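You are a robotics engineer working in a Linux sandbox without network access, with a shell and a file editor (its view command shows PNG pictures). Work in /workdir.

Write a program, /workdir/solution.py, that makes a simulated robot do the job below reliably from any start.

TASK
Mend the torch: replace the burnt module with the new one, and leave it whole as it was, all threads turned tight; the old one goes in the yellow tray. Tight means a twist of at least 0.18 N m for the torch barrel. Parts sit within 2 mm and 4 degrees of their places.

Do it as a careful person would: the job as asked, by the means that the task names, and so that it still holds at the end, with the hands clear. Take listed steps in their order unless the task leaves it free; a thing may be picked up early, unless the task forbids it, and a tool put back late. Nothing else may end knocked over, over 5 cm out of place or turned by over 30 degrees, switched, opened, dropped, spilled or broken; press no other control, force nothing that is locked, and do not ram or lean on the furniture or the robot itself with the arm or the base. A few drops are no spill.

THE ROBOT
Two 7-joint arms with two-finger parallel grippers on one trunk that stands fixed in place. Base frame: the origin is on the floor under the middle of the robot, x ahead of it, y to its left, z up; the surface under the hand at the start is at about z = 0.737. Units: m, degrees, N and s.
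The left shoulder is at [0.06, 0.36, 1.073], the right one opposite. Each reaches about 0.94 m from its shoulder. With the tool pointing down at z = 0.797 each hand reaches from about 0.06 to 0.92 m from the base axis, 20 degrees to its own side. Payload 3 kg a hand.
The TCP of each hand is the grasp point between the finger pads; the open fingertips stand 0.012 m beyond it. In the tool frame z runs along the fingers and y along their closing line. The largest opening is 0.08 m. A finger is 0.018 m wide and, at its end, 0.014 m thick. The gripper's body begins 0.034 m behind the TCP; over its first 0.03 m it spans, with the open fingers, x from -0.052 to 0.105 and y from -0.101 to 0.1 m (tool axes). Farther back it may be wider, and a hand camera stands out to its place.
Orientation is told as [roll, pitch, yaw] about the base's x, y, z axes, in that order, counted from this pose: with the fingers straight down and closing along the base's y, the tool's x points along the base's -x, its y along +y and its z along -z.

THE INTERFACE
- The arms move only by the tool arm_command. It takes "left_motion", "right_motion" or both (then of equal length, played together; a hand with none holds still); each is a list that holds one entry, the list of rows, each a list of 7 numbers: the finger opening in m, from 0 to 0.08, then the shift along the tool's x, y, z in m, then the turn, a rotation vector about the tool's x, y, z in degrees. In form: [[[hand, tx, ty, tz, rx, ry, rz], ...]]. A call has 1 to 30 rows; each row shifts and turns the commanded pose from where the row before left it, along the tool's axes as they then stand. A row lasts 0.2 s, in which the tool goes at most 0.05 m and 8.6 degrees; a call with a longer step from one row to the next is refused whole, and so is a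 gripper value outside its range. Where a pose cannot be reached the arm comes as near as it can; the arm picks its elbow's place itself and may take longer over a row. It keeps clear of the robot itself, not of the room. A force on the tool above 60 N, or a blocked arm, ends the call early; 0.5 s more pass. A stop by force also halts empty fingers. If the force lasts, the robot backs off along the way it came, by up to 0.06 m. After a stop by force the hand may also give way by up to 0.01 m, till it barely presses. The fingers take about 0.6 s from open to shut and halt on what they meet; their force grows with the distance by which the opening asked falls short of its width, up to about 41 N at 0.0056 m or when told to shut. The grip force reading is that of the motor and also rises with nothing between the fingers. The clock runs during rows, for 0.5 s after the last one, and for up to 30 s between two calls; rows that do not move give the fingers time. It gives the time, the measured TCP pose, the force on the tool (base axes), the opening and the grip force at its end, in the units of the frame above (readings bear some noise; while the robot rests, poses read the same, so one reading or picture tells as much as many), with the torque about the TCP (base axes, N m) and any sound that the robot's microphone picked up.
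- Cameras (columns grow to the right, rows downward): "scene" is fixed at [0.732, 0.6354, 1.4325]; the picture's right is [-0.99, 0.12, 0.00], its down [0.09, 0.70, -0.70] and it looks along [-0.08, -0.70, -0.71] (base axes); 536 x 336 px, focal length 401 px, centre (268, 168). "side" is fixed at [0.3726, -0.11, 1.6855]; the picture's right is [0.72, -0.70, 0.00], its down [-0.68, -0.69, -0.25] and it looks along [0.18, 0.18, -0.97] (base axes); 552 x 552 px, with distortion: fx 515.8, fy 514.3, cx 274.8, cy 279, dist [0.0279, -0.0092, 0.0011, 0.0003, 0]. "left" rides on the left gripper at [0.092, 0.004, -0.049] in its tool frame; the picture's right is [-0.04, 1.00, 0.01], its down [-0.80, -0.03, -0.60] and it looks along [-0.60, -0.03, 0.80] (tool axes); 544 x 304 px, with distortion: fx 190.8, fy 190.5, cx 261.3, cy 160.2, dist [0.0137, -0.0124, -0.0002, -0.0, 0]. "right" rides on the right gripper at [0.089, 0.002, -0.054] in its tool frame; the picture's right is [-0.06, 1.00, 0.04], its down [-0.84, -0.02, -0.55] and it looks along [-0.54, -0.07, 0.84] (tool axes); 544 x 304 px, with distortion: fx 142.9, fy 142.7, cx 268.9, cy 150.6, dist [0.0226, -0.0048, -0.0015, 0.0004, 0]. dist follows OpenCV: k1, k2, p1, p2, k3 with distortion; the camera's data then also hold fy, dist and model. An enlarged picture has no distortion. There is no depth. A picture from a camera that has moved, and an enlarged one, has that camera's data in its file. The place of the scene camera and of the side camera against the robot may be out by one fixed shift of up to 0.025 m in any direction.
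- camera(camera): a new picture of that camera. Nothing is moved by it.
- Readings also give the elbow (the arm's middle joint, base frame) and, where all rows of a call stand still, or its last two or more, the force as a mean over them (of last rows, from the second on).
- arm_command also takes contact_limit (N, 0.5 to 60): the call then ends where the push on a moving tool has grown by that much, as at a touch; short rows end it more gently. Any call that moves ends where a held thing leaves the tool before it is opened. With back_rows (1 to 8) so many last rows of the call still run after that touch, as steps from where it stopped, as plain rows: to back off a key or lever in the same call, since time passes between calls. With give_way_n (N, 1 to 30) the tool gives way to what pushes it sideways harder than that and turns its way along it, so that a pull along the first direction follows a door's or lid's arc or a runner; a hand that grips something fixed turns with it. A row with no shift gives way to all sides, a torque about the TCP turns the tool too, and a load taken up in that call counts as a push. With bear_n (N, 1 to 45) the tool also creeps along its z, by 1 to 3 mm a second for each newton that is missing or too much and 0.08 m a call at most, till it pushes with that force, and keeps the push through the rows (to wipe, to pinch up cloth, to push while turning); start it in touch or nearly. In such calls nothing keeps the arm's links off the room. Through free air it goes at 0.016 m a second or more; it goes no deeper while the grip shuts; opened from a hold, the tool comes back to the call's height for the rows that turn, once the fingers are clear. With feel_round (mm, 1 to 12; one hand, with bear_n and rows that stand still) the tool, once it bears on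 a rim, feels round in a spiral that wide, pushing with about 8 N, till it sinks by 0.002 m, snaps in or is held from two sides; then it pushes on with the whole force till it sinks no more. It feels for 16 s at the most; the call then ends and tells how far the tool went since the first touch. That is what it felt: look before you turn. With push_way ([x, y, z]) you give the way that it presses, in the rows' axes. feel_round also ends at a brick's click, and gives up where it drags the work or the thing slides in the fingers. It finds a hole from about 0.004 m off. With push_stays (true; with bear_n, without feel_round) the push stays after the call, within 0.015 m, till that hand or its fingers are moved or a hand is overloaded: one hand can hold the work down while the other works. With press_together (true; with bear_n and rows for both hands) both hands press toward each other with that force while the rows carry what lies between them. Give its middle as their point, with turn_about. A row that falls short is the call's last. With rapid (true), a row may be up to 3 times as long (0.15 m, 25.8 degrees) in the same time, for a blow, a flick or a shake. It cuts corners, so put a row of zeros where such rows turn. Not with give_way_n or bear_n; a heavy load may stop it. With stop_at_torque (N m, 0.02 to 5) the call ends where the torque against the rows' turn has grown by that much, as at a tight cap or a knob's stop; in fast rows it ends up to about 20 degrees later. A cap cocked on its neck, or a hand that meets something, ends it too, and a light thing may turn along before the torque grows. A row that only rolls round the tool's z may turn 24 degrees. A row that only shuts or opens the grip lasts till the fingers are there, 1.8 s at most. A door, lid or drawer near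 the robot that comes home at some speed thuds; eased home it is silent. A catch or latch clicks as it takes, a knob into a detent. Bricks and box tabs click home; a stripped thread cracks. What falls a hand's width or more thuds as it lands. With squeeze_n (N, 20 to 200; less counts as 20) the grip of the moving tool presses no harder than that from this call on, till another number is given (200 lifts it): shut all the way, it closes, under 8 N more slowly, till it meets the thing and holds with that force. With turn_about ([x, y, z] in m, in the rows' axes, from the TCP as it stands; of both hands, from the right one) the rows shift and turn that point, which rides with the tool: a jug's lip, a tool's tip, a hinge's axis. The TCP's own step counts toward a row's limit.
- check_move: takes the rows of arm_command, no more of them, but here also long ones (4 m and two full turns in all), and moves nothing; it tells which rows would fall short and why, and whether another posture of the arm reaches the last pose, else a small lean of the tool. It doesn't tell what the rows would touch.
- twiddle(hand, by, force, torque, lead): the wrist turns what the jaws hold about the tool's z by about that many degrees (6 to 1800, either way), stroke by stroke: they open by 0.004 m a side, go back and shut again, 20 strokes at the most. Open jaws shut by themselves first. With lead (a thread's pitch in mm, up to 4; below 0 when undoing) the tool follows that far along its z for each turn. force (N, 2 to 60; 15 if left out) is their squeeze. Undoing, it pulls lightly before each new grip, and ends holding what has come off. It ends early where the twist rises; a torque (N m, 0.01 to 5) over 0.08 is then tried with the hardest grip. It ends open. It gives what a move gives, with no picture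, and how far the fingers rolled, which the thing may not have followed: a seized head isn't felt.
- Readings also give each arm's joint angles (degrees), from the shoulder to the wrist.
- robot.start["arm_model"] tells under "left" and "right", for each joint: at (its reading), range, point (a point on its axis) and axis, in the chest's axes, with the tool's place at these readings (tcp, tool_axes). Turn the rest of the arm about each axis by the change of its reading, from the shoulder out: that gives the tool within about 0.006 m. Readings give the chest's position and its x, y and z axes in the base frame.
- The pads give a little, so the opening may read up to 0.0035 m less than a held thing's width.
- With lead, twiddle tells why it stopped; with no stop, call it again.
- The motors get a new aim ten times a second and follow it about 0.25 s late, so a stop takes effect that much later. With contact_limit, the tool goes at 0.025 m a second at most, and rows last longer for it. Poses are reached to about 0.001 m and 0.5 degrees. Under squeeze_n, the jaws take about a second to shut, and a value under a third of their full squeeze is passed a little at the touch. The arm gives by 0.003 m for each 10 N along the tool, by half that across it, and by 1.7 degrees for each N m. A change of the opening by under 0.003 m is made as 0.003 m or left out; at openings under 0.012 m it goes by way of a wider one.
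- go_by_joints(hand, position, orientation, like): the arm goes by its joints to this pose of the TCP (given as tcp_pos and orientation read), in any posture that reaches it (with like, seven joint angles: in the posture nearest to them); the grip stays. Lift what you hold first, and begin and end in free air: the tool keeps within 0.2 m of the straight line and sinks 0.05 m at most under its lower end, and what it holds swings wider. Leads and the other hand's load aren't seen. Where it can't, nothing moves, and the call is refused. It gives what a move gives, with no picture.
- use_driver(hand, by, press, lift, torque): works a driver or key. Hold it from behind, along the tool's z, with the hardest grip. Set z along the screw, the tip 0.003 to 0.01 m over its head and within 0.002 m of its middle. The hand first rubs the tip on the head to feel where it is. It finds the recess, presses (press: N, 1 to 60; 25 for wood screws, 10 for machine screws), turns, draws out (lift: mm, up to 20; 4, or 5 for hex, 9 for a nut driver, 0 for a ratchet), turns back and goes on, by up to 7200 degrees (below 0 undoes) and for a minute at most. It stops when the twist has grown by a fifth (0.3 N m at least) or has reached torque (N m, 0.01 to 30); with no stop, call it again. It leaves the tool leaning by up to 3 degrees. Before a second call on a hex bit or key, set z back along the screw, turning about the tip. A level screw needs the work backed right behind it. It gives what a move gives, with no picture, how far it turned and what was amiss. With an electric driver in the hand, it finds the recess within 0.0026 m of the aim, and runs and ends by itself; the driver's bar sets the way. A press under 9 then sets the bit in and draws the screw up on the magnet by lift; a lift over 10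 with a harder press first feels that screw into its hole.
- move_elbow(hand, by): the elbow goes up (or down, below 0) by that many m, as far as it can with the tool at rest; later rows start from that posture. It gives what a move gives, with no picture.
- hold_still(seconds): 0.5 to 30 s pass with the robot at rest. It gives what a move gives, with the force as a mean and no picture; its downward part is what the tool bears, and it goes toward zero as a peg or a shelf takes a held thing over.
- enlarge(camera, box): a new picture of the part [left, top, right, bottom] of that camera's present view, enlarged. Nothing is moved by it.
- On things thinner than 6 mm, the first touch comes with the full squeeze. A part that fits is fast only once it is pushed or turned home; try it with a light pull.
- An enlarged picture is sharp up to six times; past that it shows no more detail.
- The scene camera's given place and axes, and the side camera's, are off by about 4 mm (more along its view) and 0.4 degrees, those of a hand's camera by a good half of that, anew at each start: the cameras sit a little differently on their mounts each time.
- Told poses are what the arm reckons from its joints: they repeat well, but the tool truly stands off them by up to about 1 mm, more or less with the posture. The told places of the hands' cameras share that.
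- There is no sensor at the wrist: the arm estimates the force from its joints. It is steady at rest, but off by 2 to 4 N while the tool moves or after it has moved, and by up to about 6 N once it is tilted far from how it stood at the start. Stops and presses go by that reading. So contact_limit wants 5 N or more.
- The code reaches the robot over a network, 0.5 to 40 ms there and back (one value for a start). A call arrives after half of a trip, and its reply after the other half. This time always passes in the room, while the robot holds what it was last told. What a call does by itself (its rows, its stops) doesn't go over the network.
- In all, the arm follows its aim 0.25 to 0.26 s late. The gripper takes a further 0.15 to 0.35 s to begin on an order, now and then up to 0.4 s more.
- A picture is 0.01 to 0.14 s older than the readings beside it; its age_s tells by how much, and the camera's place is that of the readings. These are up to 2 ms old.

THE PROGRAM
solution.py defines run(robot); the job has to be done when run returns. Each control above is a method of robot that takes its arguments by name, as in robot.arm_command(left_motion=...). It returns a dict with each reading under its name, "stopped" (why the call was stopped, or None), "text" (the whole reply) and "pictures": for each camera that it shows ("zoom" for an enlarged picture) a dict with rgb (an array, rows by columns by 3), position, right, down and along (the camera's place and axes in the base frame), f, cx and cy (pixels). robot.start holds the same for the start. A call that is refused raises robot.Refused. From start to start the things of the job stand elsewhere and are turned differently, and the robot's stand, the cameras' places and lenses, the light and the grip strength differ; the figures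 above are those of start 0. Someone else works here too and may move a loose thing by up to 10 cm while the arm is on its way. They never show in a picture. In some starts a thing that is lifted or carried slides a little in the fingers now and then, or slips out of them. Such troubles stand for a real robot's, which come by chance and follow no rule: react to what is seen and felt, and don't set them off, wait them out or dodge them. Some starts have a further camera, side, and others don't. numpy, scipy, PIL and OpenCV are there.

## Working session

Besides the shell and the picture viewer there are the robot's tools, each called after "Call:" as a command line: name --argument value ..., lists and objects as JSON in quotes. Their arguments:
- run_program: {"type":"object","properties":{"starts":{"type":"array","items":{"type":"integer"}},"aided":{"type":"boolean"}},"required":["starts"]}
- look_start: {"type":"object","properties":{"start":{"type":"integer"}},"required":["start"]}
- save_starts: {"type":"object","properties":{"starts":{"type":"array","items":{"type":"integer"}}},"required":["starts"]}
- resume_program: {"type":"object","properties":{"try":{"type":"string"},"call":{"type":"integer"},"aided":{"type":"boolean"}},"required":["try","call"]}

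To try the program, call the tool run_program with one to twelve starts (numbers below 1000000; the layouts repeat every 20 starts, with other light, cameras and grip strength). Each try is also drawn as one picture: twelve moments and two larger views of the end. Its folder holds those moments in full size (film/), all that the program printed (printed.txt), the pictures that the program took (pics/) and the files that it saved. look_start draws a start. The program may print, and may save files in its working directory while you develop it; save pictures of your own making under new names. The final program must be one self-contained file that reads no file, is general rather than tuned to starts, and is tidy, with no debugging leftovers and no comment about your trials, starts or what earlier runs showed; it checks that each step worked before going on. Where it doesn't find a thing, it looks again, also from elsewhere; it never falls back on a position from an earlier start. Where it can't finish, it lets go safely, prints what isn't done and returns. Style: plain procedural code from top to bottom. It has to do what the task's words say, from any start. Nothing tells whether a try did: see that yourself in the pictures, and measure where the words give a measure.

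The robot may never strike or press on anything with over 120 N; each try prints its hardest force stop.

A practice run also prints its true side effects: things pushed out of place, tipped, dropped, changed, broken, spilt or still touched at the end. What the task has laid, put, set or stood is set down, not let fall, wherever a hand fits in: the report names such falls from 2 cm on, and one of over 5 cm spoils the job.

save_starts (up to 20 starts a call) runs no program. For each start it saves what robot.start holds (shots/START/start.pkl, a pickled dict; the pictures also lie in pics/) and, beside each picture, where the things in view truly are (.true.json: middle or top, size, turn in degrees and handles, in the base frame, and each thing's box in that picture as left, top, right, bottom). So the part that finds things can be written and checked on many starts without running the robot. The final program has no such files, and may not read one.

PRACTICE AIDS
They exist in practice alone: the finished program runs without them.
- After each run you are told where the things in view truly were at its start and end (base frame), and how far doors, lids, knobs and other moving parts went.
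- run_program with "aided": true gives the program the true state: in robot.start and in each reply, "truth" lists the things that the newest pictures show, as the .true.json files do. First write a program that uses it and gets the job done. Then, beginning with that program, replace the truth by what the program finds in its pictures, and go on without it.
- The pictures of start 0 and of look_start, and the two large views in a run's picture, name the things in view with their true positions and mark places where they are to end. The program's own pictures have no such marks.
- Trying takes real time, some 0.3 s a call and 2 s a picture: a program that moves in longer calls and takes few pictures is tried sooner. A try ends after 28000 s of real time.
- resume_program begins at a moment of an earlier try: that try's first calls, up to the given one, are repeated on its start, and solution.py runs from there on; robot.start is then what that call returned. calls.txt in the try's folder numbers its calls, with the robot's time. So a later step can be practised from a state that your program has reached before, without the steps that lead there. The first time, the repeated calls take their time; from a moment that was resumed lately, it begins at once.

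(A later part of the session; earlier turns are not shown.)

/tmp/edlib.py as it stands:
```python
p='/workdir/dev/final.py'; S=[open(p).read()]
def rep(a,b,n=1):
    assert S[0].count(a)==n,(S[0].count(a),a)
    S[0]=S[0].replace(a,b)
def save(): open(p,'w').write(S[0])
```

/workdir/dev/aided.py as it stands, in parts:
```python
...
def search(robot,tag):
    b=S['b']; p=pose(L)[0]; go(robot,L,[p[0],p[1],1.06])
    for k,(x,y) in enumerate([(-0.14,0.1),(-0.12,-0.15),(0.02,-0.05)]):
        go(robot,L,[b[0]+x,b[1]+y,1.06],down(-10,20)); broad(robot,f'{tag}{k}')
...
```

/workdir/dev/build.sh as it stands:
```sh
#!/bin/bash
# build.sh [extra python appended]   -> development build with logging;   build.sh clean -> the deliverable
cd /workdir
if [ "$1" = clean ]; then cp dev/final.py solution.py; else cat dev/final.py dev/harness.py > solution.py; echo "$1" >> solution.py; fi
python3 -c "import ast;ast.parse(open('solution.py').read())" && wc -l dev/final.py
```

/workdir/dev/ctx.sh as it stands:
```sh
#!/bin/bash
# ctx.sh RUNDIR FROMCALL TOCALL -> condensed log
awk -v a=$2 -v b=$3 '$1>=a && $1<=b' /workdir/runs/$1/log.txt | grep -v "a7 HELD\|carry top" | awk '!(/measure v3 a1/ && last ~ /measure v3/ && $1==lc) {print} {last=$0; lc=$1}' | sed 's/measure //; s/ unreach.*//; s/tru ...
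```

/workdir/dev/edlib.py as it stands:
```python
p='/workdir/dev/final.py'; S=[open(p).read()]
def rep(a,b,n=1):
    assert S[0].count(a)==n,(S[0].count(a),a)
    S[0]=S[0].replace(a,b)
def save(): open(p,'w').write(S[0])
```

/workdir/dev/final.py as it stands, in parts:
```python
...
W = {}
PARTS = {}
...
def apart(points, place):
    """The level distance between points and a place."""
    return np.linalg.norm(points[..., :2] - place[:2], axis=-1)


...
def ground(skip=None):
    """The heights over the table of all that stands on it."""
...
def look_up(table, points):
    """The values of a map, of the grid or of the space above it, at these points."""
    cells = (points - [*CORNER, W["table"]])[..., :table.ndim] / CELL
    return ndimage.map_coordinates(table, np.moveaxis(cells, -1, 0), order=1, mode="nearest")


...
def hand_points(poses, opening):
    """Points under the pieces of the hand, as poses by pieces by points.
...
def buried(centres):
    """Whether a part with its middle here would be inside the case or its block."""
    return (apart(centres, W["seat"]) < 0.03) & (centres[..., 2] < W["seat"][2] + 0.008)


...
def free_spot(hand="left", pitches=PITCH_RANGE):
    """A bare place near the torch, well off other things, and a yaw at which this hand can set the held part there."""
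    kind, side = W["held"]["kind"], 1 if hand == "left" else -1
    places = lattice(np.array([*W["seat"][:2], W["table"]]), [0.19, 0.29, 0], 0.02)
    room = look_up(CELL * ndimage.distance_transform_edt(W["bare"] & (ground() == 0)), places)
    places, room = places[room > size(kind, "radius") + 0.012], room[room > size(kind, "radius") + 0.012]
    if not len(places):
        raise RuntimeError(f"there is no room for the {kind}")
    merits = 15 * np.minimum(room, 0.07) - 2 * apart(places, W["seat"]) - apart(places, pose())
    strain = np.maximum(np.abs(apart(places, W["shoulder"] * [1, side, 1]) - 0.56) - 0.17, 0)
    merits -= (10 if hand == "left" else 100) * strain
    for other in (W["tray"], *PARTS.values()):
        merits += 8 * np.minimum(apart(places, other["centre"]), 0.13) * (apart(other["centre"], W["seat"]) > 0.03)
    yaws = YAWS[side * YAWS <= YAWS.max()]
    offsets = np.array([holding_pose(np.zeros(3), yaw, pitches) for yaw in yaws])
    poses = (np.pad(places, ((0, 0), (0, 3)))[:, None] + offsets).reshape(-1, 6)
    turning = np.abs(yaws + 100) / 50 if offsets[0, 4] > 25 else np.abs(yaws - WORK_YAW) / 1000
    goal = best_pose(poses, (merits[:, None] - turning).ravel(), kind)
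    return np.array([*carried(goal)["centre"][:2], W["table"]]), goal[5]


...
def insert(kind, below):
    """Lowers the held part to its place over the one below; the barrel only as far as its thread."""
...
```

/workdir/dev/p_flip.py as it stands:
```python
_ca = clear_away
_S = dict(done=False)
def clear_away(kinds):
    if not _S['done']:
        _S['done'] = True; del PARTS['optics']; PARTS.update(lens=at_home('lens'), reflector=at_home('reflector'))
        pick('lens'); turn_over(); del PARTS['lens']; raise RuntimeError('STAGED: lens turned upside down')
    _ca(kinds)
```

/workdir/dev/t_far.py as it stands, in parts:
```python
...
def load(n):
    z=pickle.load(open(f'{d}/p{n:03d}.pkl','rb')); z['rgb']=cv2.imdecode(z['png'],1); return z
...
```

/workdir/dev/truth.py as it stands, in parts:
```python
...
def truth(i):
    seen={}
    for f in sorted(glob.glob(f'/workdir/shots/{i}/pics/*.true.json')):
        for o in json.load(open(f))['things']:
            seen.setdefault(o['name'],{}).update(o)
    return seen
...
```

```bash
cd /workdir; dev/ctx.sh 049_start7 180 1100 | grep  "PRINT\|STOP\|SOUND\|best_pose\|shut_on lens\|elbow" | head -40; echo; dev/ctx.sh 049_start5 180 1100 | grep  "PRINT\|STOP\|SOUND\|best_pose\|shut_on lens\|elbow" | head -40
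```

```text
 183 p040 best_pose lens [684.0 92.0 110.0] [0.0 0.0 25.0]
 189 p042 shut_on lens dw -1.4 
 195 p043 best_pose lens [663.0 -168.0 19.0] [0.0 0.0 -20.0]
 201 p044 shut_on lens dw -1.4 
 217 p047 PRINT Trouble: STAGED: lens turned upside down
 263 p059 elbow [-15.6, 19.8, 49.9, 115.4, -18.6, 53.1, -100.9] None
 277 p064 elbow [4.6, 35.5, 21.6, 96.1, -15.6, 51.3, -112.3] None
 354 p095 best_pose reflector [685.0 93.0 87.0] [0.0 0.0 5.0]
 366 p098 best_pose reflector [624.0 272.0 20.0] [0.0 0.0 -140.0]
 382 p102 best_pose burnt module [684.0 92.0 71.0] [0.0 0.0 5.0]
 395 p105 best_pose burnt module [553.0 -90.0 27.0] [0.0 0.0 -200.0]
 421 p113 best_pose new module [644.0 -107.0 23.0] [0.0 0.0 -30.0]
 431 p116 best_pose new module [685.0 92.0 72.0] [0.0 0.0 0.0]
 447 p120 best_pose reflector [624.0 273.0 20.0] [0.0 0.0 -145.0]
 457 p123 best_pose reflector [684.0 92.0 87.0] [0.0 0.0 0.0]
 476 p127 best_pose lens [663.0 -169.0 18.0] [0.0 0.0 -110.0]
 478 p127 PRINT Trouble: the arm fell short of its goal
 480 p127 PRINT Trouble: the arm fell short of its goal
 481 p127 PRINT Trouble: the arm fell short of its goal
 547 p148 best_pose lens [663.0 -168.0 18.0] [0.0 0.0 25.0]
 549 p148 PRINT Trouble: the arm fell short of its goal
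 551 p148 PRINT Trouble: the arm fell short of its goal
 552 p148 PRINT Trouble: the arm fell short of its goal
 618 p169 best_pose lens [663.0 -168.0 17.0] [0.0 0.0 -105.0]
 620 p169 PRINT Trouble: the arm fell short of its goal
 622 p169 PRINT Trouble: the arm fell short of its goal
 623 p169 PRINT Trouble: the arm fell short of its goal
 689 p190 best_pose lens [663.0 -168.0 18.0] [0.0 0.0 -15.0]
 691 p190 PRINT Trouble: the arm fell short of its goal
 693 p190 PRINT Trouble: the arm fell short of its goal
 694 p190 PRINT Trouble: the arm fell short of its goal
 760 p211 best_pose lens [663.0 -168.0 18.0] [0.0 0.0 -110.0]
 762 p211 PRINT Trouble: the arm fell short of its goal
 764 p211 PRINT Trouble: the arm fell short of its goal
 765 p211 PRINT Trouble: the arm fell short of its goal
 830 p232 best_pose lens [663.0 -169.0 17.0] [0.0 0.0 -195.0]
 833 p232 PRINT Trouble: the arm fell short of its goal
 835 p232 PRINT Trouble: the arm fell short of its goal
 836 p232 PRINT Trouble: the arm fell short of its goal
 901 p253 best_pose lens [663.0 -168.0 17.0] [0.0 0.0 -15.0]

 185 p045 PRINT Trouble: STAGED: lens turned upside down
 204 p048 elbow [-2.0, -38.7, 17.1, 153.2, 12.3, 79.6, 1.2] None
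 267 p074 elbow [-44.4, 11.6, 64.2, 142.6, -19.0, 33.7, -109.7] None
 297 p087 best_pose reflector [493.0 186.0 82.0] [0.0 0.0 -25.0]
 306 p090 best_pose reflector [373.0 -93.0 19.0] [0.0 0.0 -40.0]
 315 p091 elbow [-102.2, -20.2, 158.0, 126.8, 13.0, 34.8, 71.2] None
 323 p094 best_pose burnt module [493.0 186.0 68.0] [0.0 0.0 -5.0]
 325 p094 elbow [-126.4, -13.6, 150.6, 143.4, 15.8, 25.5, 5.4] None
 336 p097 best_pose burnt module [496.0 -16.0 29.0] [0.0 0.0 -224.0]
 349 p099 elbow [-106.5, -29.4, 147.6, 120.9, 26.5, 36.5, -122.3] None
 352 p100 elbow [-110.7, -28.1, 151.9, 121.3, 22.3, 35.5, -34.2] None
 355 p101 elbow [-112.6, -27.6, 153.8, 121.4, 20.6, 35.3, 51.7] None
 365 p105 best_pose new module [388.0 141.0 24.0] [0.0 0.0 -105.0]
 377 p108 best_pose new module [493.0 186.0 68.0] [0.0 0.0 -20.0]
 379 p108 elbow [-117.7, -16.2, 142.7, 142.7, 22.9, 26.5, -14.9] None
 392 p112 best_pose reflector [373.0 -93.0 19.0] [0.0 0.0 -45.0]
 403 p115 best_pose reflector [494.0 186.0 82.0] [0.0 0.0 -20.0]
 414 p116 elbow [-90.2, -11.6, 113.8, 143.1, 19.6, 33.6, 32.9] None
 421 p119 best_pose lens [355.0 267.0 17.0] [0.0 0.0 -160.0]
 428 p121 shut_on lens dw -1.3 
 432 p122 best_pose lens [373.0 206.0 18.0] [0.0 0.0 -20.0]
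 439 p123 shut_on lens dw -1.3 
 443 p123 PRINT Trouble: the arm fell short of its goal
 450 p123 PRINT Trouble: the arm fell short of its goal
 460 p123 elbow [-33.4, -16.0, 50.9, 132.5, 9.3, 56.3, -118.4] None
 467 p125 elbow [-27.4, -45.4, 15.7, 160.1, 0.9, 64.8, -86.9] None
 471 p126 elbow [1.4, -38.3, 14.2, 153.3, 10.6, 79.2, 3.2] None
 498 p135 elbow [21.3, 26.0, 19.1, 121.2, -14.1, 35.1, -94.7] None
 574 p168 best_pose lens [419.0 174.0 19.0] [0.0 0.0 10.0]
 582 p170 shut_on lens dw -1.3 
 586 p171 best_pose lens [493.0 186.0 104.0] [0.0 -0.0 -20.0]
 604 p175 best_pose barrel [373.0 25.0 46.0] [0.0 0.0 -15.0]
 616 p178 best_pose barrel [492.0 186.0 88.0] [0.0 0.0 -20.0]
 641 p182 PRINT The torch is mended and the burnt module is in the tray.
```

View /workdir/runs/049_start7/film.png

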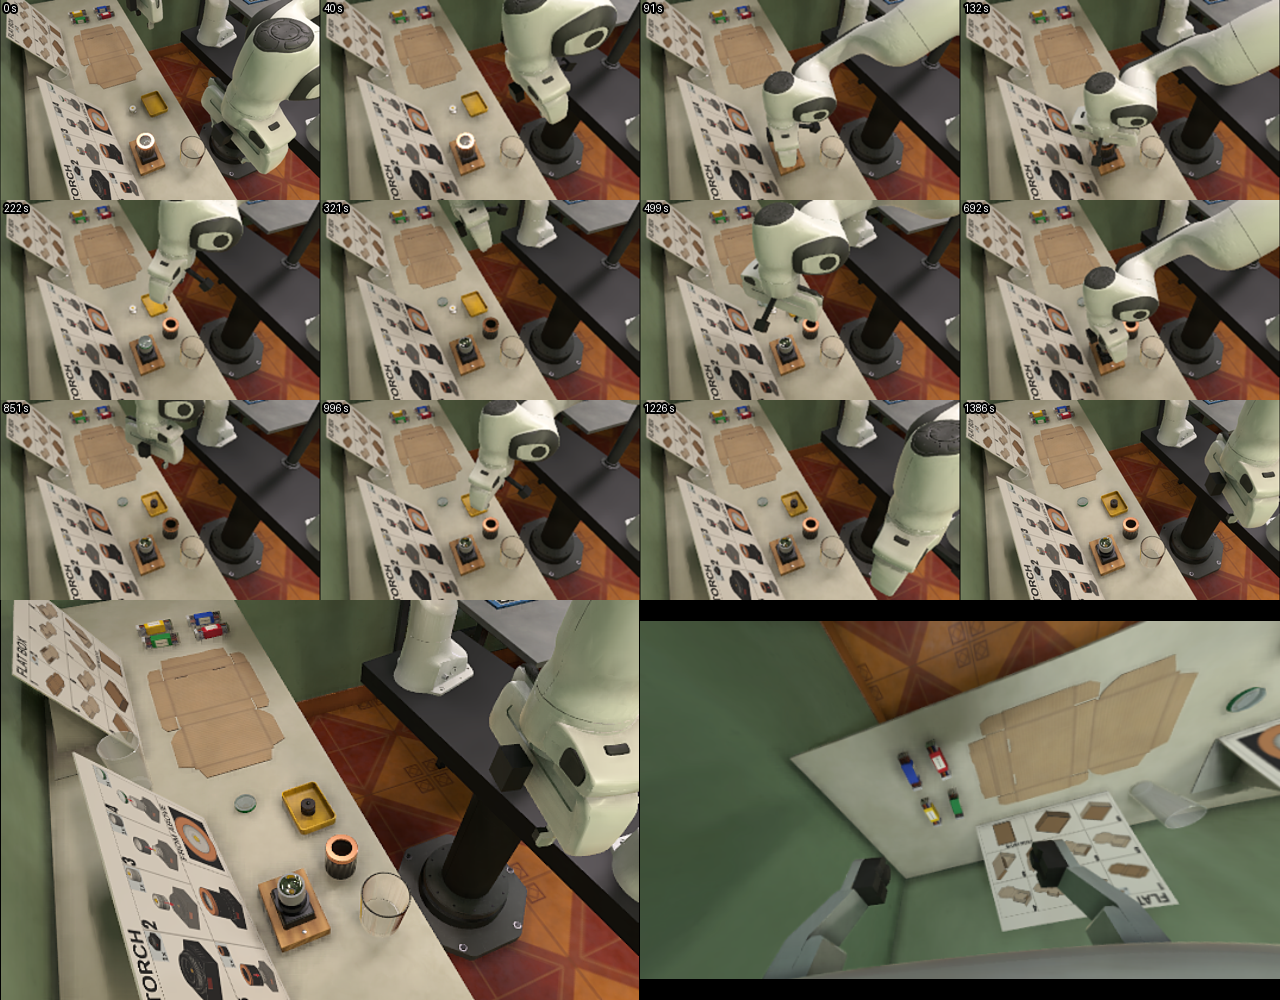

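```bash
cd /workdir; ls runs/049_start7/map*; cat > /tmp/t.py <<'E'
import pickle, sys, numpy as np
sys.path.insert(0,'/workdir/dev')
import final as F
m=pickle.load(open('/workdir/runs/049_start7/map148.pkl','rb')); p=pickle.load(open('/workdir/runs/049_start7/p148.pkl','rb'))
F.W.update(p['W']); F.W.update(heights=m['heights'],bare=m['bare'],held=None); F.PARTS.update(m['parts'])
tops=F.W['table']+np.maximum(F.ndimage.maximum_filter(F.ground(),5),0.07)
for yaw in (-195,-110,-60,-15,25):
    g=np.array([[0.663,-0.168,F.W['table']+0.018,0,0,yaw]])
    pts=F.hand_points(g,0.064)
    print(yaw, g[:,2]+np.max(F.look_up(tops,pts)+0.015-pts[...,2],axis=(1,2))-F.W['table'])
import matplotlib
E
python3 /tmp/t.py; cat dev/resume.py; cat dev/p_stuck2.py; sed -n 474,484p runs/049_start7/calls.txt
```

```text
runs/049_start7/map026.pkl
runs/049_start7/map095.pkl
runs/049_start7/map148.pkl
runs/049_start7/map169.pkl
runs/049_start7/map190.pkl
runs/049_start7/map211.pkl
runs/049_start7/map232.pkl
runs/049_start7/map253.pkl
runs/049_start7/map274.pkl
runs/049_start7/map295.pkl
-195 [0.19865278]
-110 [0.255]
-60 [0.261]
-15 [0.19865278]
25 [0.135]
# resume.py RUNDIR PIC 'python statements' -> extra code that restores W from that picture
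import sys, pickle, numpy as np
z = pickle.load(open(f'/workdir/runs/{sys.argv[1]}/p{int(sys.argv[2]):03d}.pkl','rb'))
np.set_printoptions(precision=8)
print(f'''
from numpy import array
_ready = make_ready
def make_ready(robot):
    robot.start = dict(robot.start, **robot.camera(camera="left"))
    robot.start.setdefault("arm_model", dict(left=dict(point=[[0.06, 0.36, 0]])))
    _ready(robot)
    W.update({z['W']!r}); W.update(screwed=False)
    {sys.argv[3]}
''')
def run(robot):
    _H['log'] = open('log.txt', 'w'); robot = _Robot(robot); make_ready(robot)
    def show(tag):
        r = W['reading']; print(tag, r['left_tcp_pos'], r['left_orientation'], r['left_joint angles'], r['left_elbow'], r['stopped'], '|', ' '.join(l for l in r['text'].split('\n') if not l.startswith(('left_','right_','chest','clock','truth','truly')))[:400])
    show('start'); W['opening'] = W['reading']['left_grip_width']
    for goal in (pose() - [*(0.035 * tool_axes(pose())[:, 2]), 0, 0, 0], pose() + 0.05 * RISE, pose() + 0.3 * RISE):
        print(robot.check_move(left_motion=[rows_through([goal], 0.03)])['text'][:500])
474 709.8 s check_move
475 709.8 s check_move
476 709.8 s check_move
477 711.5 s arm_command
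478 714.8 s arm_command
479 715.7 s arm_command
480 716.6 s arm_command
481 717.5 s arm_command
482 721.4 s go_by_joints
483 722.3 s arm_command
484 723.0 s arm_commandTraceback (most recent call last):
  File "/tmp/t.py", line 11, in <module>
    import matplotlib
ModuleNotFoundError: No module named 'matplotlib'
```

```bash
cd /workdir; python3 - <<'E'
import sys; sys.path.insert(0,'/workdir/dev')
from edlib import *
rep('''    strain = np.maximum(np.abs(apart(places, W["shoulder"] * [1, side, 1]) - 0.56) - 0.17, 0)
    merits -= (10 if hand == "left" else 100) * strain
''','''    strain = np.max([np.abs(apart(places, W["shoulder"] * [1, arm, 1]) - 0.56) for arm in (1, side)], axis=0)
    merits -= (10 if hand == "left" else 100) * np.maximum(strain - 0.17, 0)
''',1)
save()
E
dev/build.sh "$(cat dev/p_flip.py)"
```

```text
1177 dev/final.py
```

Call:
run_program --starts '[7,16]' --aided true

```text
start 7: the program ran to its end; ended at 2290 s after 1269 calls; force stops 0; side effects: none; picture: runs/050_start7/film.png
truly, at the start (base frame, m): new module middle [0.644, -0.107, 0.762], turned 35.0 degrees; torch reflector middle [0.684, 0.092, 0.829], turned -97.0 degrees; torch lens middle [0.684, 0.091, 0.847], turned -97.0 degrees; torch barrel middle [0.684, 0.091, 0.824], turned -97.0 degrees; burnt module middle [0.684, 0.092, 0.809], turned -97.0 degrees; yellow tray top [0.554, -0.093, 0.751], turned 86.0 degrees; tumbler middle [0.558, 0.177, 0.793], turned 6.0 degrees; wire middle [0.652, 0.491, 0.838], turned to 0.0 degrees (shut 0.0, open 80.0); wire middle [0.655, 0.519, 0.838], turned to 0.0 degrees (shut 0.0, open 80.0); red lock peg middle [0.652, 0.463, 0.768], turned -97.0 degrees; yellow tray middle [0.554, -0.093, 0.758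], turned 86.0 degrees; torch case middle [0.684, 0.091, 0.778], turned -97.0 degrees; flat brown box lid flap middle [0.629, -0.292, 0.748], turned to 0.0 degrees (shut 90.0, open 0.0); thick yellow wire middle [0.654, 0.491, 0.777], turned -97.0 degrees; wire middle [0.659, 0.546, 0.838], turned to 0.0 degrees (shut 0.0, open 80.0); flat brown box left lid wing middle [0.511, -0.369, 0.748], turned to 0.0 degrees (shut 90.0, open 0.0)
truly, at the end (base frame, m): new module middle [0.644, -0.107, 0.762], turned 35.0 degrees; torch reflector middle [0.685, 0.091, 0.829], turned -99.0 degrees; torch lens middle [0.662, -0.049, 0.756], turned 51.0 degrees; torch barrel middle [0.564, 0.052, 0.779], turned -10.0 degrees; burnt module middle [0.684, 0.091, 0.809], turned -99.0 degrees; yellow tray top [0.554, -0.093, 0.751], turned 86.0 degrees; torch case middle [0.684, 0.091, 0.778], turned -97.0 degrees; leaflet middle [0.851, 0.03, 0.879], turned -91.0 degrees; tumbler middle [0.558, 0.177, 0.793], turned 6.0 degrees; red bundle middle [0.487, -0.827, 0.76], turned -93.0 degrees; yellow tray middle [0.554, -0.093, 0.758], turned 86.0 degrees; flat brown box left front ear middle [0.466, -0.676, 0.748], turned to -0.0 degrees (shut 90.0, open 0.0); blue bundle middle [0.482, -0.907, 0.761], turned -23.0 degrees; flat brown box inner wall middle [0.578, -0.736, 0.748], turned to 0.0 degrees (shut 90.0, open 0.0); flat brown box left side middle [0.478, -0.571, 0.748], turned to 0.0 degrees (shut 90.0, open 0.0); flat brown box wall top middle [0.58, -0.712, 0.748], turned to -0.0 degrees (shut 90.0, open 0.0)
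truly, parts that move: wire turns from 0 (shut) to 80 (open) degrees: 0 at the start, 0 to 0 on the way, 0 at the end; wire turns from 0 (shut) to 80 (open) degrees: 0 at the start, 0 to 0 on the way, 0 at the end; flat brown box lid flap turns from 90 (shut) to 0 (open) degrees: 0 at the start, 0 to 0 on the way, 0 at the end; wire turns from 0 (shut) to 80 (open) degrees: 0 at the start, 0 to 0 on the way, 0 at the end; flat brown box left lid wing turns from 90 (shut) to 0 (open) degrees: 0 at the start, 0 to 0 on the way, 0 at the end; wire turns from 0 (shut) to 80 (open) degrees: 0 at the start, 0 to 0 on the way, 0 at the end; wire turns from 0 (shut) to 80 (open) degrees: -0 at the start, -0 to -0 on the way, -0 at the end; wire turns from 0 (shut) to 80 (open) degrees: -0 at the start, -0 to -0 on the way, -0 at the end
Trouble: STAGED: lens turned upside down
Trouble: the fingers did not shut on the burnt module
Trouble: the fingers did not shut on the burnt module
Trouble: the burnt module was not found
Trouble: the burnt module was not found
Trouble: the fingers did not shut on the burnt module
Trouble: the burnt module was not found
Trouble: the burnt module was not found
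Trouble: the burnt module was not found
Trouble: the burnt module was not found
Not done: the torch is not closed tight over the new module.
Not done: the new module was not seen in its place.
Not done: the optics was not seen in its place.
Not done: the burnt module was not seen in the tray.

start 16: the program ran to its end; ended at 1082 s after 625 calls; force stops 0; side effects: none; picture: runs/050_start16/film.png
truly, at the start (base frame, m): new module middle [0.344, -0.067, 0.757], turned 161.0 degrees; torch reflector middle [0.442, 0.077, 0.817], turned -89.0 degrees; torch lens middle [0.442, 0.077, 0.833], turned -89.0 degrees; torch barrel middle [0.442, 0.077, 0.813], turned -89.0 degrees; yellow tray top [0.482, -0.023, 0.748], turned 179.0 degrees; tea jar middle [0.505, 0.285, 0.795], turned -177.0 degrees; wire middle [0.363, 0.472, 0.829], turned to -0.0 degrees (shut 0.0, open 80.0); wire middle [0.362, 0.472, 0.807], turned to 0.0 degrees (shut 0.0, open 80.0); wire middle [0.362, 0.498, 0.807], turned to 0.0 degrees (shut 0.0, open 80.0); wire middle [0.361, 0.524, 0.807], turned to 0.0 degrees (shut 0.0, open 80.0); red lock peg middle [0.361, 0.446, 0.764], turned -89.0 degrees; thick yellow wire middle [0.361, 0.472, 0.772], turned -89.0 degrees; leaflet middle [0.688, -0.004, 0.877], turned -96.0 degrees; thick grey wire middle [0.361, 0.498, 0.772], turned -89.0 degrees; wire middle [0.361, 0.55, 0.807], turned to -0.0 degrees (shut 0.0, open 80.0); yellow tray middle [0.482, -0.023, 0.755], turned 179.0 degrees
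truly, at the end (base frame, m): new module middle [0.442, 0.077, 0.799], turned 176.0 degrees; torch reflector middle [0.442, 0.077, 0.817], turned -115.0 degrees; torch lens middle [0.442, 0.078, 0.833], turned 152.0 degrees; torch barrel middle [0.442, 0.077, 0.813], turned 117.0 degrees; burnt module middle [0.484, -0.026, 0.761], turned -143.0 degrees; yellow tray top [0.483, -0.023, 0.748], turned 179.0 degrees; torch case middle [0.442, 0.077, 0.772], turned -88.0 degrees; yellow tray middle [0.483, -0.023, 0.755], turned 179.0 degrees; leaflet middle [0.688, -0.004, 0.877], turned -96.0 degrees; tea jar middle [0.505, 0.285, 0.795], turned -177.0 degrees; red bundle middle [0.367, -0.859, 0.756], turned -85.0 degrees; flat brown box inner wall middle [0.446, -0.757, 0.746], turned to 0.0 degrees (shut 90.0, open 0.0); flat brown box left front ear middle [0.327, -0.712, 0.746], turned to -0.0 degrees (shut 90.0, open 0.0); flat brown box wall top middle [0.445, -0.733, 0.746], turned to -0.0 degrees (shut 90.0, open 0.0); flat brown box front wall middle [0.445, -0.708, 0.746], turned to -0.0 degrees (shut 90.0, open 0.0); green bundle middle [0.517, -0.862, 0.756], turned -94.0 degrees
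truly, parts that move: wire turns from 0 (shut) to 80 (open) degrees: -0 at the start, -0 to -0 on the way, -0 at the end; wire turns from 0 (shut) to 80 (open) degrees: 0 at the start, 0 to 0 on the way, 0 at the end; wire turns from 0 (shut) to 80 (open) degrees: 0 at the start, 0 to 0 on the way, 0 at the end; wire turns from 0 (shut) to 80 (open) degrees: 0 at the start, 0 to 0 on the way, 0 at the end; wire turns from 0 (shut) to 80 (open) degrees: -0 at the start, -0 to -0 on the way, -0 at the end; wire turns from 0 (shut) to 80 (open) degrees: 0 at the start, 0 to 0 on the way, 0 at the end; flat brown box left front ear turns from 90 (shut) to 0 (open) degrees: -0 at the start, -0 to -0 on the way, -0 at the end; flat brown box inner wall turns from 90 (shut) to 0 (open) degrees: 0 at the start, 0 to 0 on the way, 0 at the end
Trouble: STAGED: lens turned upside down
Trouble: stopped in row 19 (left hand): the held thing left the tool; the comma
The torch is mended and the burnt module is in the tray.
```

```bash
cd /workdir; dev/ctx.sh 050_start7 215 420 | head -60; grep -c . runs/050_start7/log.txt
```

```text
 237 p056 find_tray {'centre': array([ 0.555, -0.09 ]), 'yaw': 0, 'support': (0.931505468046475)} true [[0.554, -0.093, 0.758], 86.0] 
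 244 p059 v3 a1 new module sup 0.75 at [644.4 -106.5 14.7] tilt 0.1 | err [0.4 0.5 -0.5] tt 0 
 247 p059 elbow [-6.1, 16.7, 39.5, 115.6, -13.3, 52.2, -104.3] None
 254 p062 v3 a1 barrel sup 0.77 at [563.8 52.6 32.5] tilt 0.1 | err [-0.2 0.6 0.4] tt 0 
 254 p062 sweep optics 30274x1 [684.0 92.0 82.0]:0.63 [684.0 92.0 110.0]:0.43 [664.0 -51.0 15.0]:0.40 [779.0 217.0 15.0]:0.30 
 261 p065 v3 a1 optics sup 0.15 at [683.6 91.9 73.8] tilt 0.5 home [-0.3 -0.0 -8.4] | err [0.6 0.9 -8.4] tt 0 
 261 p065 v3 a300 optics sup 0.20 at [693.0 92.4 65.7] tilt 41.9 home [9.1 0.5 -16.4] | err [10.0 1.4 -16.4] tt 0 (3s)
 268 p068 v3 a1 optics sup 0.10 at [688.1 94.5 99.0] tilt 1.5 home [4.2 2.5 16.8] | err [5.1 3.5 16.8] tt 0 
 268 p068 v3 a300 optics sup 0.18 at [675.0 79.1 109.9] tilt 137.8 | err [-8.0 -11.9 27.7] tt 0 (3s)
 276 p071 v3 a1 optics sup 0.19 at [665.4 -46.5 5.0] tilt 0.9 | err [-17.6 -137.5 -77.2] tt 0 
 276 p071 v3 a300 optics sup 0.63 at [662.1 -47.7 -10.5] tilt 1.4 | err [-20.9 -138.7 -92.7] tt 0 (3s)
 276 p071 sweep burnt module 30030x1 [684.0 92.0 95.0]:0.86 [686.0 92.0 75.0]:0.77 [664.0 69.0 15.0]:0.54 [776.0 47.0 15.0]:0.50 
 282 p074 v3 a1 burnt module sup 0.46 at [687.1 90.0 91.2] tilt 3.1 home [3.2 -1.9 28.9] | err [3.1 -1.0 29.1] tt 0 
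 282 p074 v3 a300 burnt module sup 0.51 at [685.5 91.0 93.0] tilt 150.4 home [1.5 -0.9 30.7] | err [1.5 0.0 30.8] tt 0 (7s)
 282 p074 trim_map ['new module', 'barrel', 'optics', 'burnt module'] 
 284 p074 best_pose burnt module [685.0 91.0 101.0] [0.0 0.0 -167.0]
 286 p075 v1 a1 burnt module sup 0.52 at [685.0 91.6 94.5] tilt 150.6 home [1.1 -0.4 32.2] | err [1.0 0.6 32.3] tt 0 
 288 p076 v1 a1 burnt module sup 0.46 at [683.0 91.9 94.8] tilt 150.6 home [-1.0 -0.1 32.4] | err [-1.0 0.9 32.6] tt 0 
 292 p076 PRINT Trouble: the fingers did not shut on the burnt module
 328 p085 find_tray {'centre': array([ 0.555, -0.09 ]), 'yaw': 0, 'support': (0.9343939800388328)} true [[0.554, -0.093, 0.758], 86.0] 
 335 p088 v3 a1 new module sup 0.79 at [644.1 -106.6 14.8] tilt 0.1 | err [0.1 0.4 -0.4] tt 0 
 338 p088 elbow [-12.8, 18.7, 46.8, 115.4, -16.9, 52.7, -102.2] None
 345 p091 v3 a1 barrel sup 0.78 at [563.9 52.6 32.6] tilt 0.1 | err [-0.1 0.6 0.4] tt 0 
 353 p094 v3 a1 optics sup 0.73 at [662.3 -47.9 -11.0] tilt 0.7 | err [-21.7 -138.9 -93.2] tt 0 
 359 p097 v3 a1 burnt module sup 0.48 at [684.8 89.7 91.2] tilt 153.1 home [0.9 -2.2 28.9] | err [0.8 -1.3 29.0] tt 0 
 359 p097 v3 a300 burnt module sup 0.49 at [683.7 88.9 93.4] tilt 146.2 home [-0.3 -3.0 31.1] | err [-0.3 -2.1 31.3] tt 0 (8s)
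 359 p097 sweep burnt module 29807x1 [684.0 92.0 95.0]:0.89 [684.0 87.0 75.0]:0.77 [686.0 97.0 57.0]:0.63 [666.0 67.0 15.0]:0.55 
 365 p100 v3 a1 burnt module sup 0.45 at [687.5 90.1 91.6] tilt 4.5 home [3.6 -1.9 29.3] | err [3.5 -0.9 29.4] tt 0 
 365 p100 v3 a300 burnt module sup 0.49 at [686.0 91.4 92.9] tilt 148.4 home [2.0 -0.5 30.6] | err [2.0 0.4 30.7] tt 0 (7s)
 365 p100 trim_map ['new module', 'barrel', 'optics', 'burnt module'] 
 367 p100 best_pose burnt module [683.0 90.0 104.0] [0.0 0.0 24.0]
 369 p101 v1 a1 burnt module sup 0.54 at [683.5 90.4 94.6] tilt 28.5 home [-0.5 -1.5 32.3] | err [-0.5 -0.6 32.4] tt 0 
 371 p102 v1 a1 burnt module sup 0.38 at [685.6 102.0 92.5] tilt 28.6 | err [1.6 11.0 30.3] tt 0 
 375 p102 PRINT Trouble: the fingers did not shut on the burnt module
 411 p111 find_tray {'centre': array([ 0.555, -0.09 ]), 'yaw': 0, 'support': (0.9299758553495447)} true [[0.554, -0.093, 0.758], 86.0] 
 418 p114 v3 a1 new module sup 0.78 at [644.3 -106.4 15.4] tilt 0.3 | err [0.3 0.6 0.3] tt 0 
400
```

```bash
cd /workdir; python3 - <<'E'
import sys; sys.path.insert(0,'/workdir/dev')
from edlib import *
rep('''    """Whether a part with its middle here would be inside the case or its block."""
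    return (apart(centres, W["seat"]) < 0.03) & (centres[..., 2] < W["seat"][2] + 0.008)
''','''    """Whether a part with its middle here would be inside the case, its block or the table."""
    return centres[..., 2] < np.where(apart(centres, W["seat"]) < 0.03, W["seat"][2] + 0.008, W["table"] + 0.002)
''',1)
save()
E
dev/build.sh "$(cat dev/p_flip.py)"; dev/ctx.sh 050_start16 180 1100 | grep  "PRINT\|STOP\|SOUND\|best_pose\|shut_on lens" | head -40
```

```text
1177 dev/final.py
 185 p045 PRINT Trouble: STAGED: lens turned upside down
 326 p093 best_pose reflector [442.0 77.0 79.0] [0.0 0.0 -20.0]
 338 p096 best_pose reflector [381.0 217.0 18.0] [0.0 -0.0 -20.0]
 339 p096 STOP row 19 (left hand): the held thing left the tool; the commanded  [0.3815, 0.2176, 0.786] [-0.4, -0.2, -19.8] [-1.1, -0.5, -0.1]
 339 p096 PRINT Trouble: row 19 (left hand): the held thing left the tool; the commanded pose is now the measured one
 342 p096 best_pose reflector [401.0 217.0 43.0] [0.0 -0.0 20.0]
 422 p120 best_pose burnt module [442.0 77.0 65.0] [0.0 0.0 -20.0]
 433 p123 best_pose burnt module [484.0 -24.0 27.0] [0.0 0.0 -70.0]
 464 p131 best_pose new module [344.0 -67.0 23.0] [0.0 0.0 -35.0]
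 474 p134 best_pose new module [442.0 77.0 66.0] [0.0 0.0 -20.0]
 491 p138 best_pose reflector [385.0 215.0 19.0] [0.0 0.0 0.0]
 504 p141 best_pose reflector [441.0 78.0 78.0] [0.0 -0.0 -20.0]
 520 p145 best_pose lens [442.0 -163.0 18.0] [0.0 0.0 -125.0]
 527 p147 shut_on lens dw -1.2 
 531 p148 best_pose lens [381.0 -123.0 17.0] [0.0 0.0 20.0]
 537 p149 shut_on lens dw -1.2 
 555 p152 best_pose lens [383.0 -120.0 20.0] [0.0 0.0 10.0]
 564 p154 shut_on lens dw -1.4 
 568 p155 best_pose lens [440.0 78.0 101.0] [0.0 0.0 -20.0]
 584 p159 best_pose barrel [322.0 56.0 45.0] [0.0 0.0 -20.0]
 596 p162 best_pose barrel [443.0 77.0 84.0] [0.0 0.0 -20.0]
 623 p166 PRINT The torch is mended and the burnt module is in the tray.
```

Call:
run_program --starts '[7]' --aided true

```text
start 7: the program ran to its end; ended at 1454 s after 1077 calls; force stops 0; side effects: none; picture: runs/051_start7/film.png
truly, at the start (base frame, m): new module middle [0.644, -0.107, 0.762], turned 35.0 degrees; torch reflector middle [0.684, 0.092, 0.829], turned -97.0 degrees; torch lens middle [0.684, 0.091, 0.847], turned -97.0 degrees; torch barrel middle [0.684, 0.091, 0.824], turned -97.0 degrees; burnt module middle [0.684, 0.092, 0.809], turned -97.0 degrees; yellow tray top [0.554, -0.093, 0.751], turned 86.0 degrees; tumbler middle [0.558, 0.177, 0.793], turned 6.0 degrees; wire middle [0.652, 0.491, 0.838], turned to 0.0 degrees (shut 0.0, open 80.0); wire middle [0.655, 0.519, 0.838], turned to 0.0 degrees (shut 0.0, open 80.0); red lock peg middle [0.652, 0.463, 0.768], turned -97.0 degrees; yellow tray middle [0.554, -0.093, 0.758], turned 86.0 degrees; torch case middle [0.684, 0.091, 0.778], turned -97.0 degrees; flat brown box lid flap middle [0.629, -0.292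, 0.748], turned to 0.0 degrees (shut 90.0, open 0.0); thick yellow wire middle [0.654, 0.491, 0.777], turned -97.0 degrees; wire middle [0.659, 0.546, 0.838], turned to 0.0 degrees (shut 0.0, open 80.0); flat brown box left lid wing middle [0.511, -0.369, 0.748], turned to 0.0 degrees (shut 90.0, open 0.0)
truly, at the end (base frame, m): new module middle [0.684, 0.092, 0.809], turned 85.0 degrees; torch reflector middle [0.685, 0.091, 0.829], turned -102.0 degrees; torch lens middle [0.664, -0.167, 0.756], turned -110.0 degrees; torch barrel middle [0.564, 0.052, 0.779], turned -10.0 degrees; burnt module middle [0.555, -0.091, 0.766], turned 80.0 degrees; yellow tray top [0.554, -0.093, 0.751], turned 86.0 degrees; tumbler middle [0.558, 0.177, 0.793], turned 6.0 degrees; wire middle [0.652, 0.491, 0.838], turned to 0.0 degrees (shut 0.0, open 80.0); red bundle middle [0.487, -0.827, 0.76], turned -93.0 degrees; flat brown box left front ear middle [0.466, -0.676, 0.748], turned to -0.0 degrees (shut 90.0, open 0.0); wire middle [0.655, 0.519, 0.838], turned to 0.0 degrees (shut 0.0, open 80.0); torch case middle [0.684, 0.092, 0.778], turned -96.0 degrees; red lock peg middle [0.652, 0.463, 0.768], turned -97.0 degrees; blue bundle middle [0.482, -0.907, 0.761], turned -23.0 degrees; wire middle [0.659, 0.546, 0.838], turned to 0.0 degrees (shut 0.0, open 80.0); thick yellow wire middle [0.654, 0.491, 0.777], turned -97.0 degrees
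truly, parts that move: wire turns from 0 (shut) to 80 (open) degrees: 0 at the start, 0 to 0 on the way, 0 at the end; wire turns from 0 (shut) to 80 (open) degrees: 0 at the start, 0 to 0 on the way, 0 at the end; flat brown box lid flap turns from 90 (shut) to 0 (open) degrees: 0 at the start, 0 to 0 on the way, 0 at the end; wire turns from 0 (shut) to 80 (open) degrees: 0 at the start, 0 to 0 on the way, 0 at the end; flat brown box left lid wing turns from 90 (shut) to 0 (open) degrees: 0 at the start, 0 to 0 on the way, 0 at the end; wire turns from 0 (shut) to 80 (open) degrees: 0 at the start, 0 to 0 on the way, 0 at the end; wire turns from 0 (shut) to 80 (open) degrees: -0 at the start, -0 to -0 on the way, -0 at the end; wire turns from 0 (shut) to 80 (open) degrees: -0 at the start, -0 to -0 on the way, -0 at the end
Trouble: STAGED: lens turned upside down
Trouble: the arm fell short of its goal
Trouble: the arm fell short of its goal
Trouble: the arm fell short of its goal
Trouble: the arm fell short of its goal
Trouble: the arm fell short of its goal
Trouble: the arm fell short of its goal
Trouble: the arm fell short of its goal
Trouble: the arm fell short of its goal
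Trouble: the arm fell short of its goal
Trouble: the arm fell short of its goal
Trouble: the arm fell short of its goal
Trouble: the arm fell short of its goal
Trouble: the arm fell short of its goal
Trouble: the arm fell short of its goal
Trouble: the arm fell short of its goal
Trouble: the arm fell short of its goal
Trouble: the arm fell short of its goal
Trouble: the arm fell short of its goal
Trouble: the arm fell short of its goal
Trouble: the arm fell short of its goal
Trouble: the arm fell short of its goal
Trouble: the arm fell short of its goal
Trouble: the arm fell short of its goal
Trouble: the arm fell short of its goal
Trouble: the arm fell short of its goal
Trouble: the arm fell short of its goal
Trouble: the arm fell short of its goal
Not done: the torch is not closed tight over the new module.
Not done: the lens was not seen in its place.
```

```bash
cd /workdir; cat dev/truth.py; python3 - <<'E'
import sys, numpy as np, glob, re, json
sys.path.insert(0,'dev')
from truth import *
for i in range(20):
    T=truth(i)
    f=lambda n: np.hypot(T[n]['centre'][0]-0.06,T[n]['centre'][1]-0.36) if n in T and 'centre' in T[n] else np.nan
    print(i, ' '.join(f"{n[:10]} {f(n):.3f}" for n in ('torch barrel','new module','yellow tray')), T['new module']['centre'] if 'new module' in T else '')
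E
grep -h "best_pose new module" runs/0[345]*/log.txt | python3 -c "
import sys,re,numpy as np
d=[]
for l in sys.stdin:
    m=re.search(r'\[(\S+) (\S+) (\S+)\]',l); d.append(np.hypot(float(m[1])-60,float(m[2])-360))
print(np.sort(d)[-15:].round())"
```

```text
import pickle,json,glob
def truth(i):
    seen={}
    for f in sorted(glob.glob(f'/workdir/shots/{i}/pics/*.true.json')):
        for o in json.load(open(f))['things']:
            seen.setdefault(o['name'],{}).update(o)
    return seen
def start(i): return pickle.load(open(f'/workdir/shots/{i}/start.pkl','rb'))
0 torch barr 0.612 new module 0.695 yellow tra nan [0.529, -0.153, 0.751]
1 torch barr 0.477 new module 0.617 yellow tra nan [0.495, -0.078, 0.753]
2 torch barr 0.562 new module 0.684 yellow tra nan [0.462, -0.194, 0.749]
3 torch barr 0.546 new module 0.628 yellow tra 0.464 [0.508, -0.08, 0.748]
4 torch barr 0.536 new module 0.681 yellow tra nan [0.39, -0.236, 0.744]
5 torch barr 0.467 new module 0.394 yellow tra 0.570 [0.388, 0.141, 0.76]
6 torch barr 0.553 new module 0.578 yellow tra 0.593 [0.47, -0.047, 0.744]
7 torch barr 0.680 new module 0.748 yellow tra 0.670 [0.644, -0.107, 0.762]
8 torch barr 0.478 new module 0.529 yellow tra 0.507 [0.431, -0.017, 0.76]
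9 torch barr 0.590 new module 0.555 yellow tra nan [0.493, 0.013, 0.746]
10 torch barr 0.490 new module 0.614 yellow tra nan [0.567, 0.014, 0.754]
11 torch barr 0.536 new module 0.539 yellow tra 0.514 [0.464, 0.003, 0.746]
12 torch barr 0.522 new module 0.378 yellow tra 0.633 [0.288, 0.059, 0.745]
13 torch barr 0.495 new module 0.534 yellow tra 0.617 [0.316, -0.109, 0.762]
14 torch barr 0.544 new module 0.668 yellow tra nan [0.552, -0.092, 0.746]
15 torch barr 0.502 new module 0.491 yellow tra nan [0.538, 0.248, 0.751]
16 torch barr 0.475 new module 0.513 yellow tra 0.570 [0.344, -0.067, 0.757]
17 torch barr 0.490 new module 0.455 yellow tra 0.621 [0.464, 0.151, 0.748]
18 torch barr 0.482 new module 0.460 yellow tra 0.563 [0.36, 0.011, 0.746]
19 torch barr 0.509 new module 0.566 yellow tra nan [0.563, 0.101, 0.761]
[681. 682. 685. 685. 694. 733. 747. 748. 748. 748. 748. 748. 749. 749.
 751.]
```

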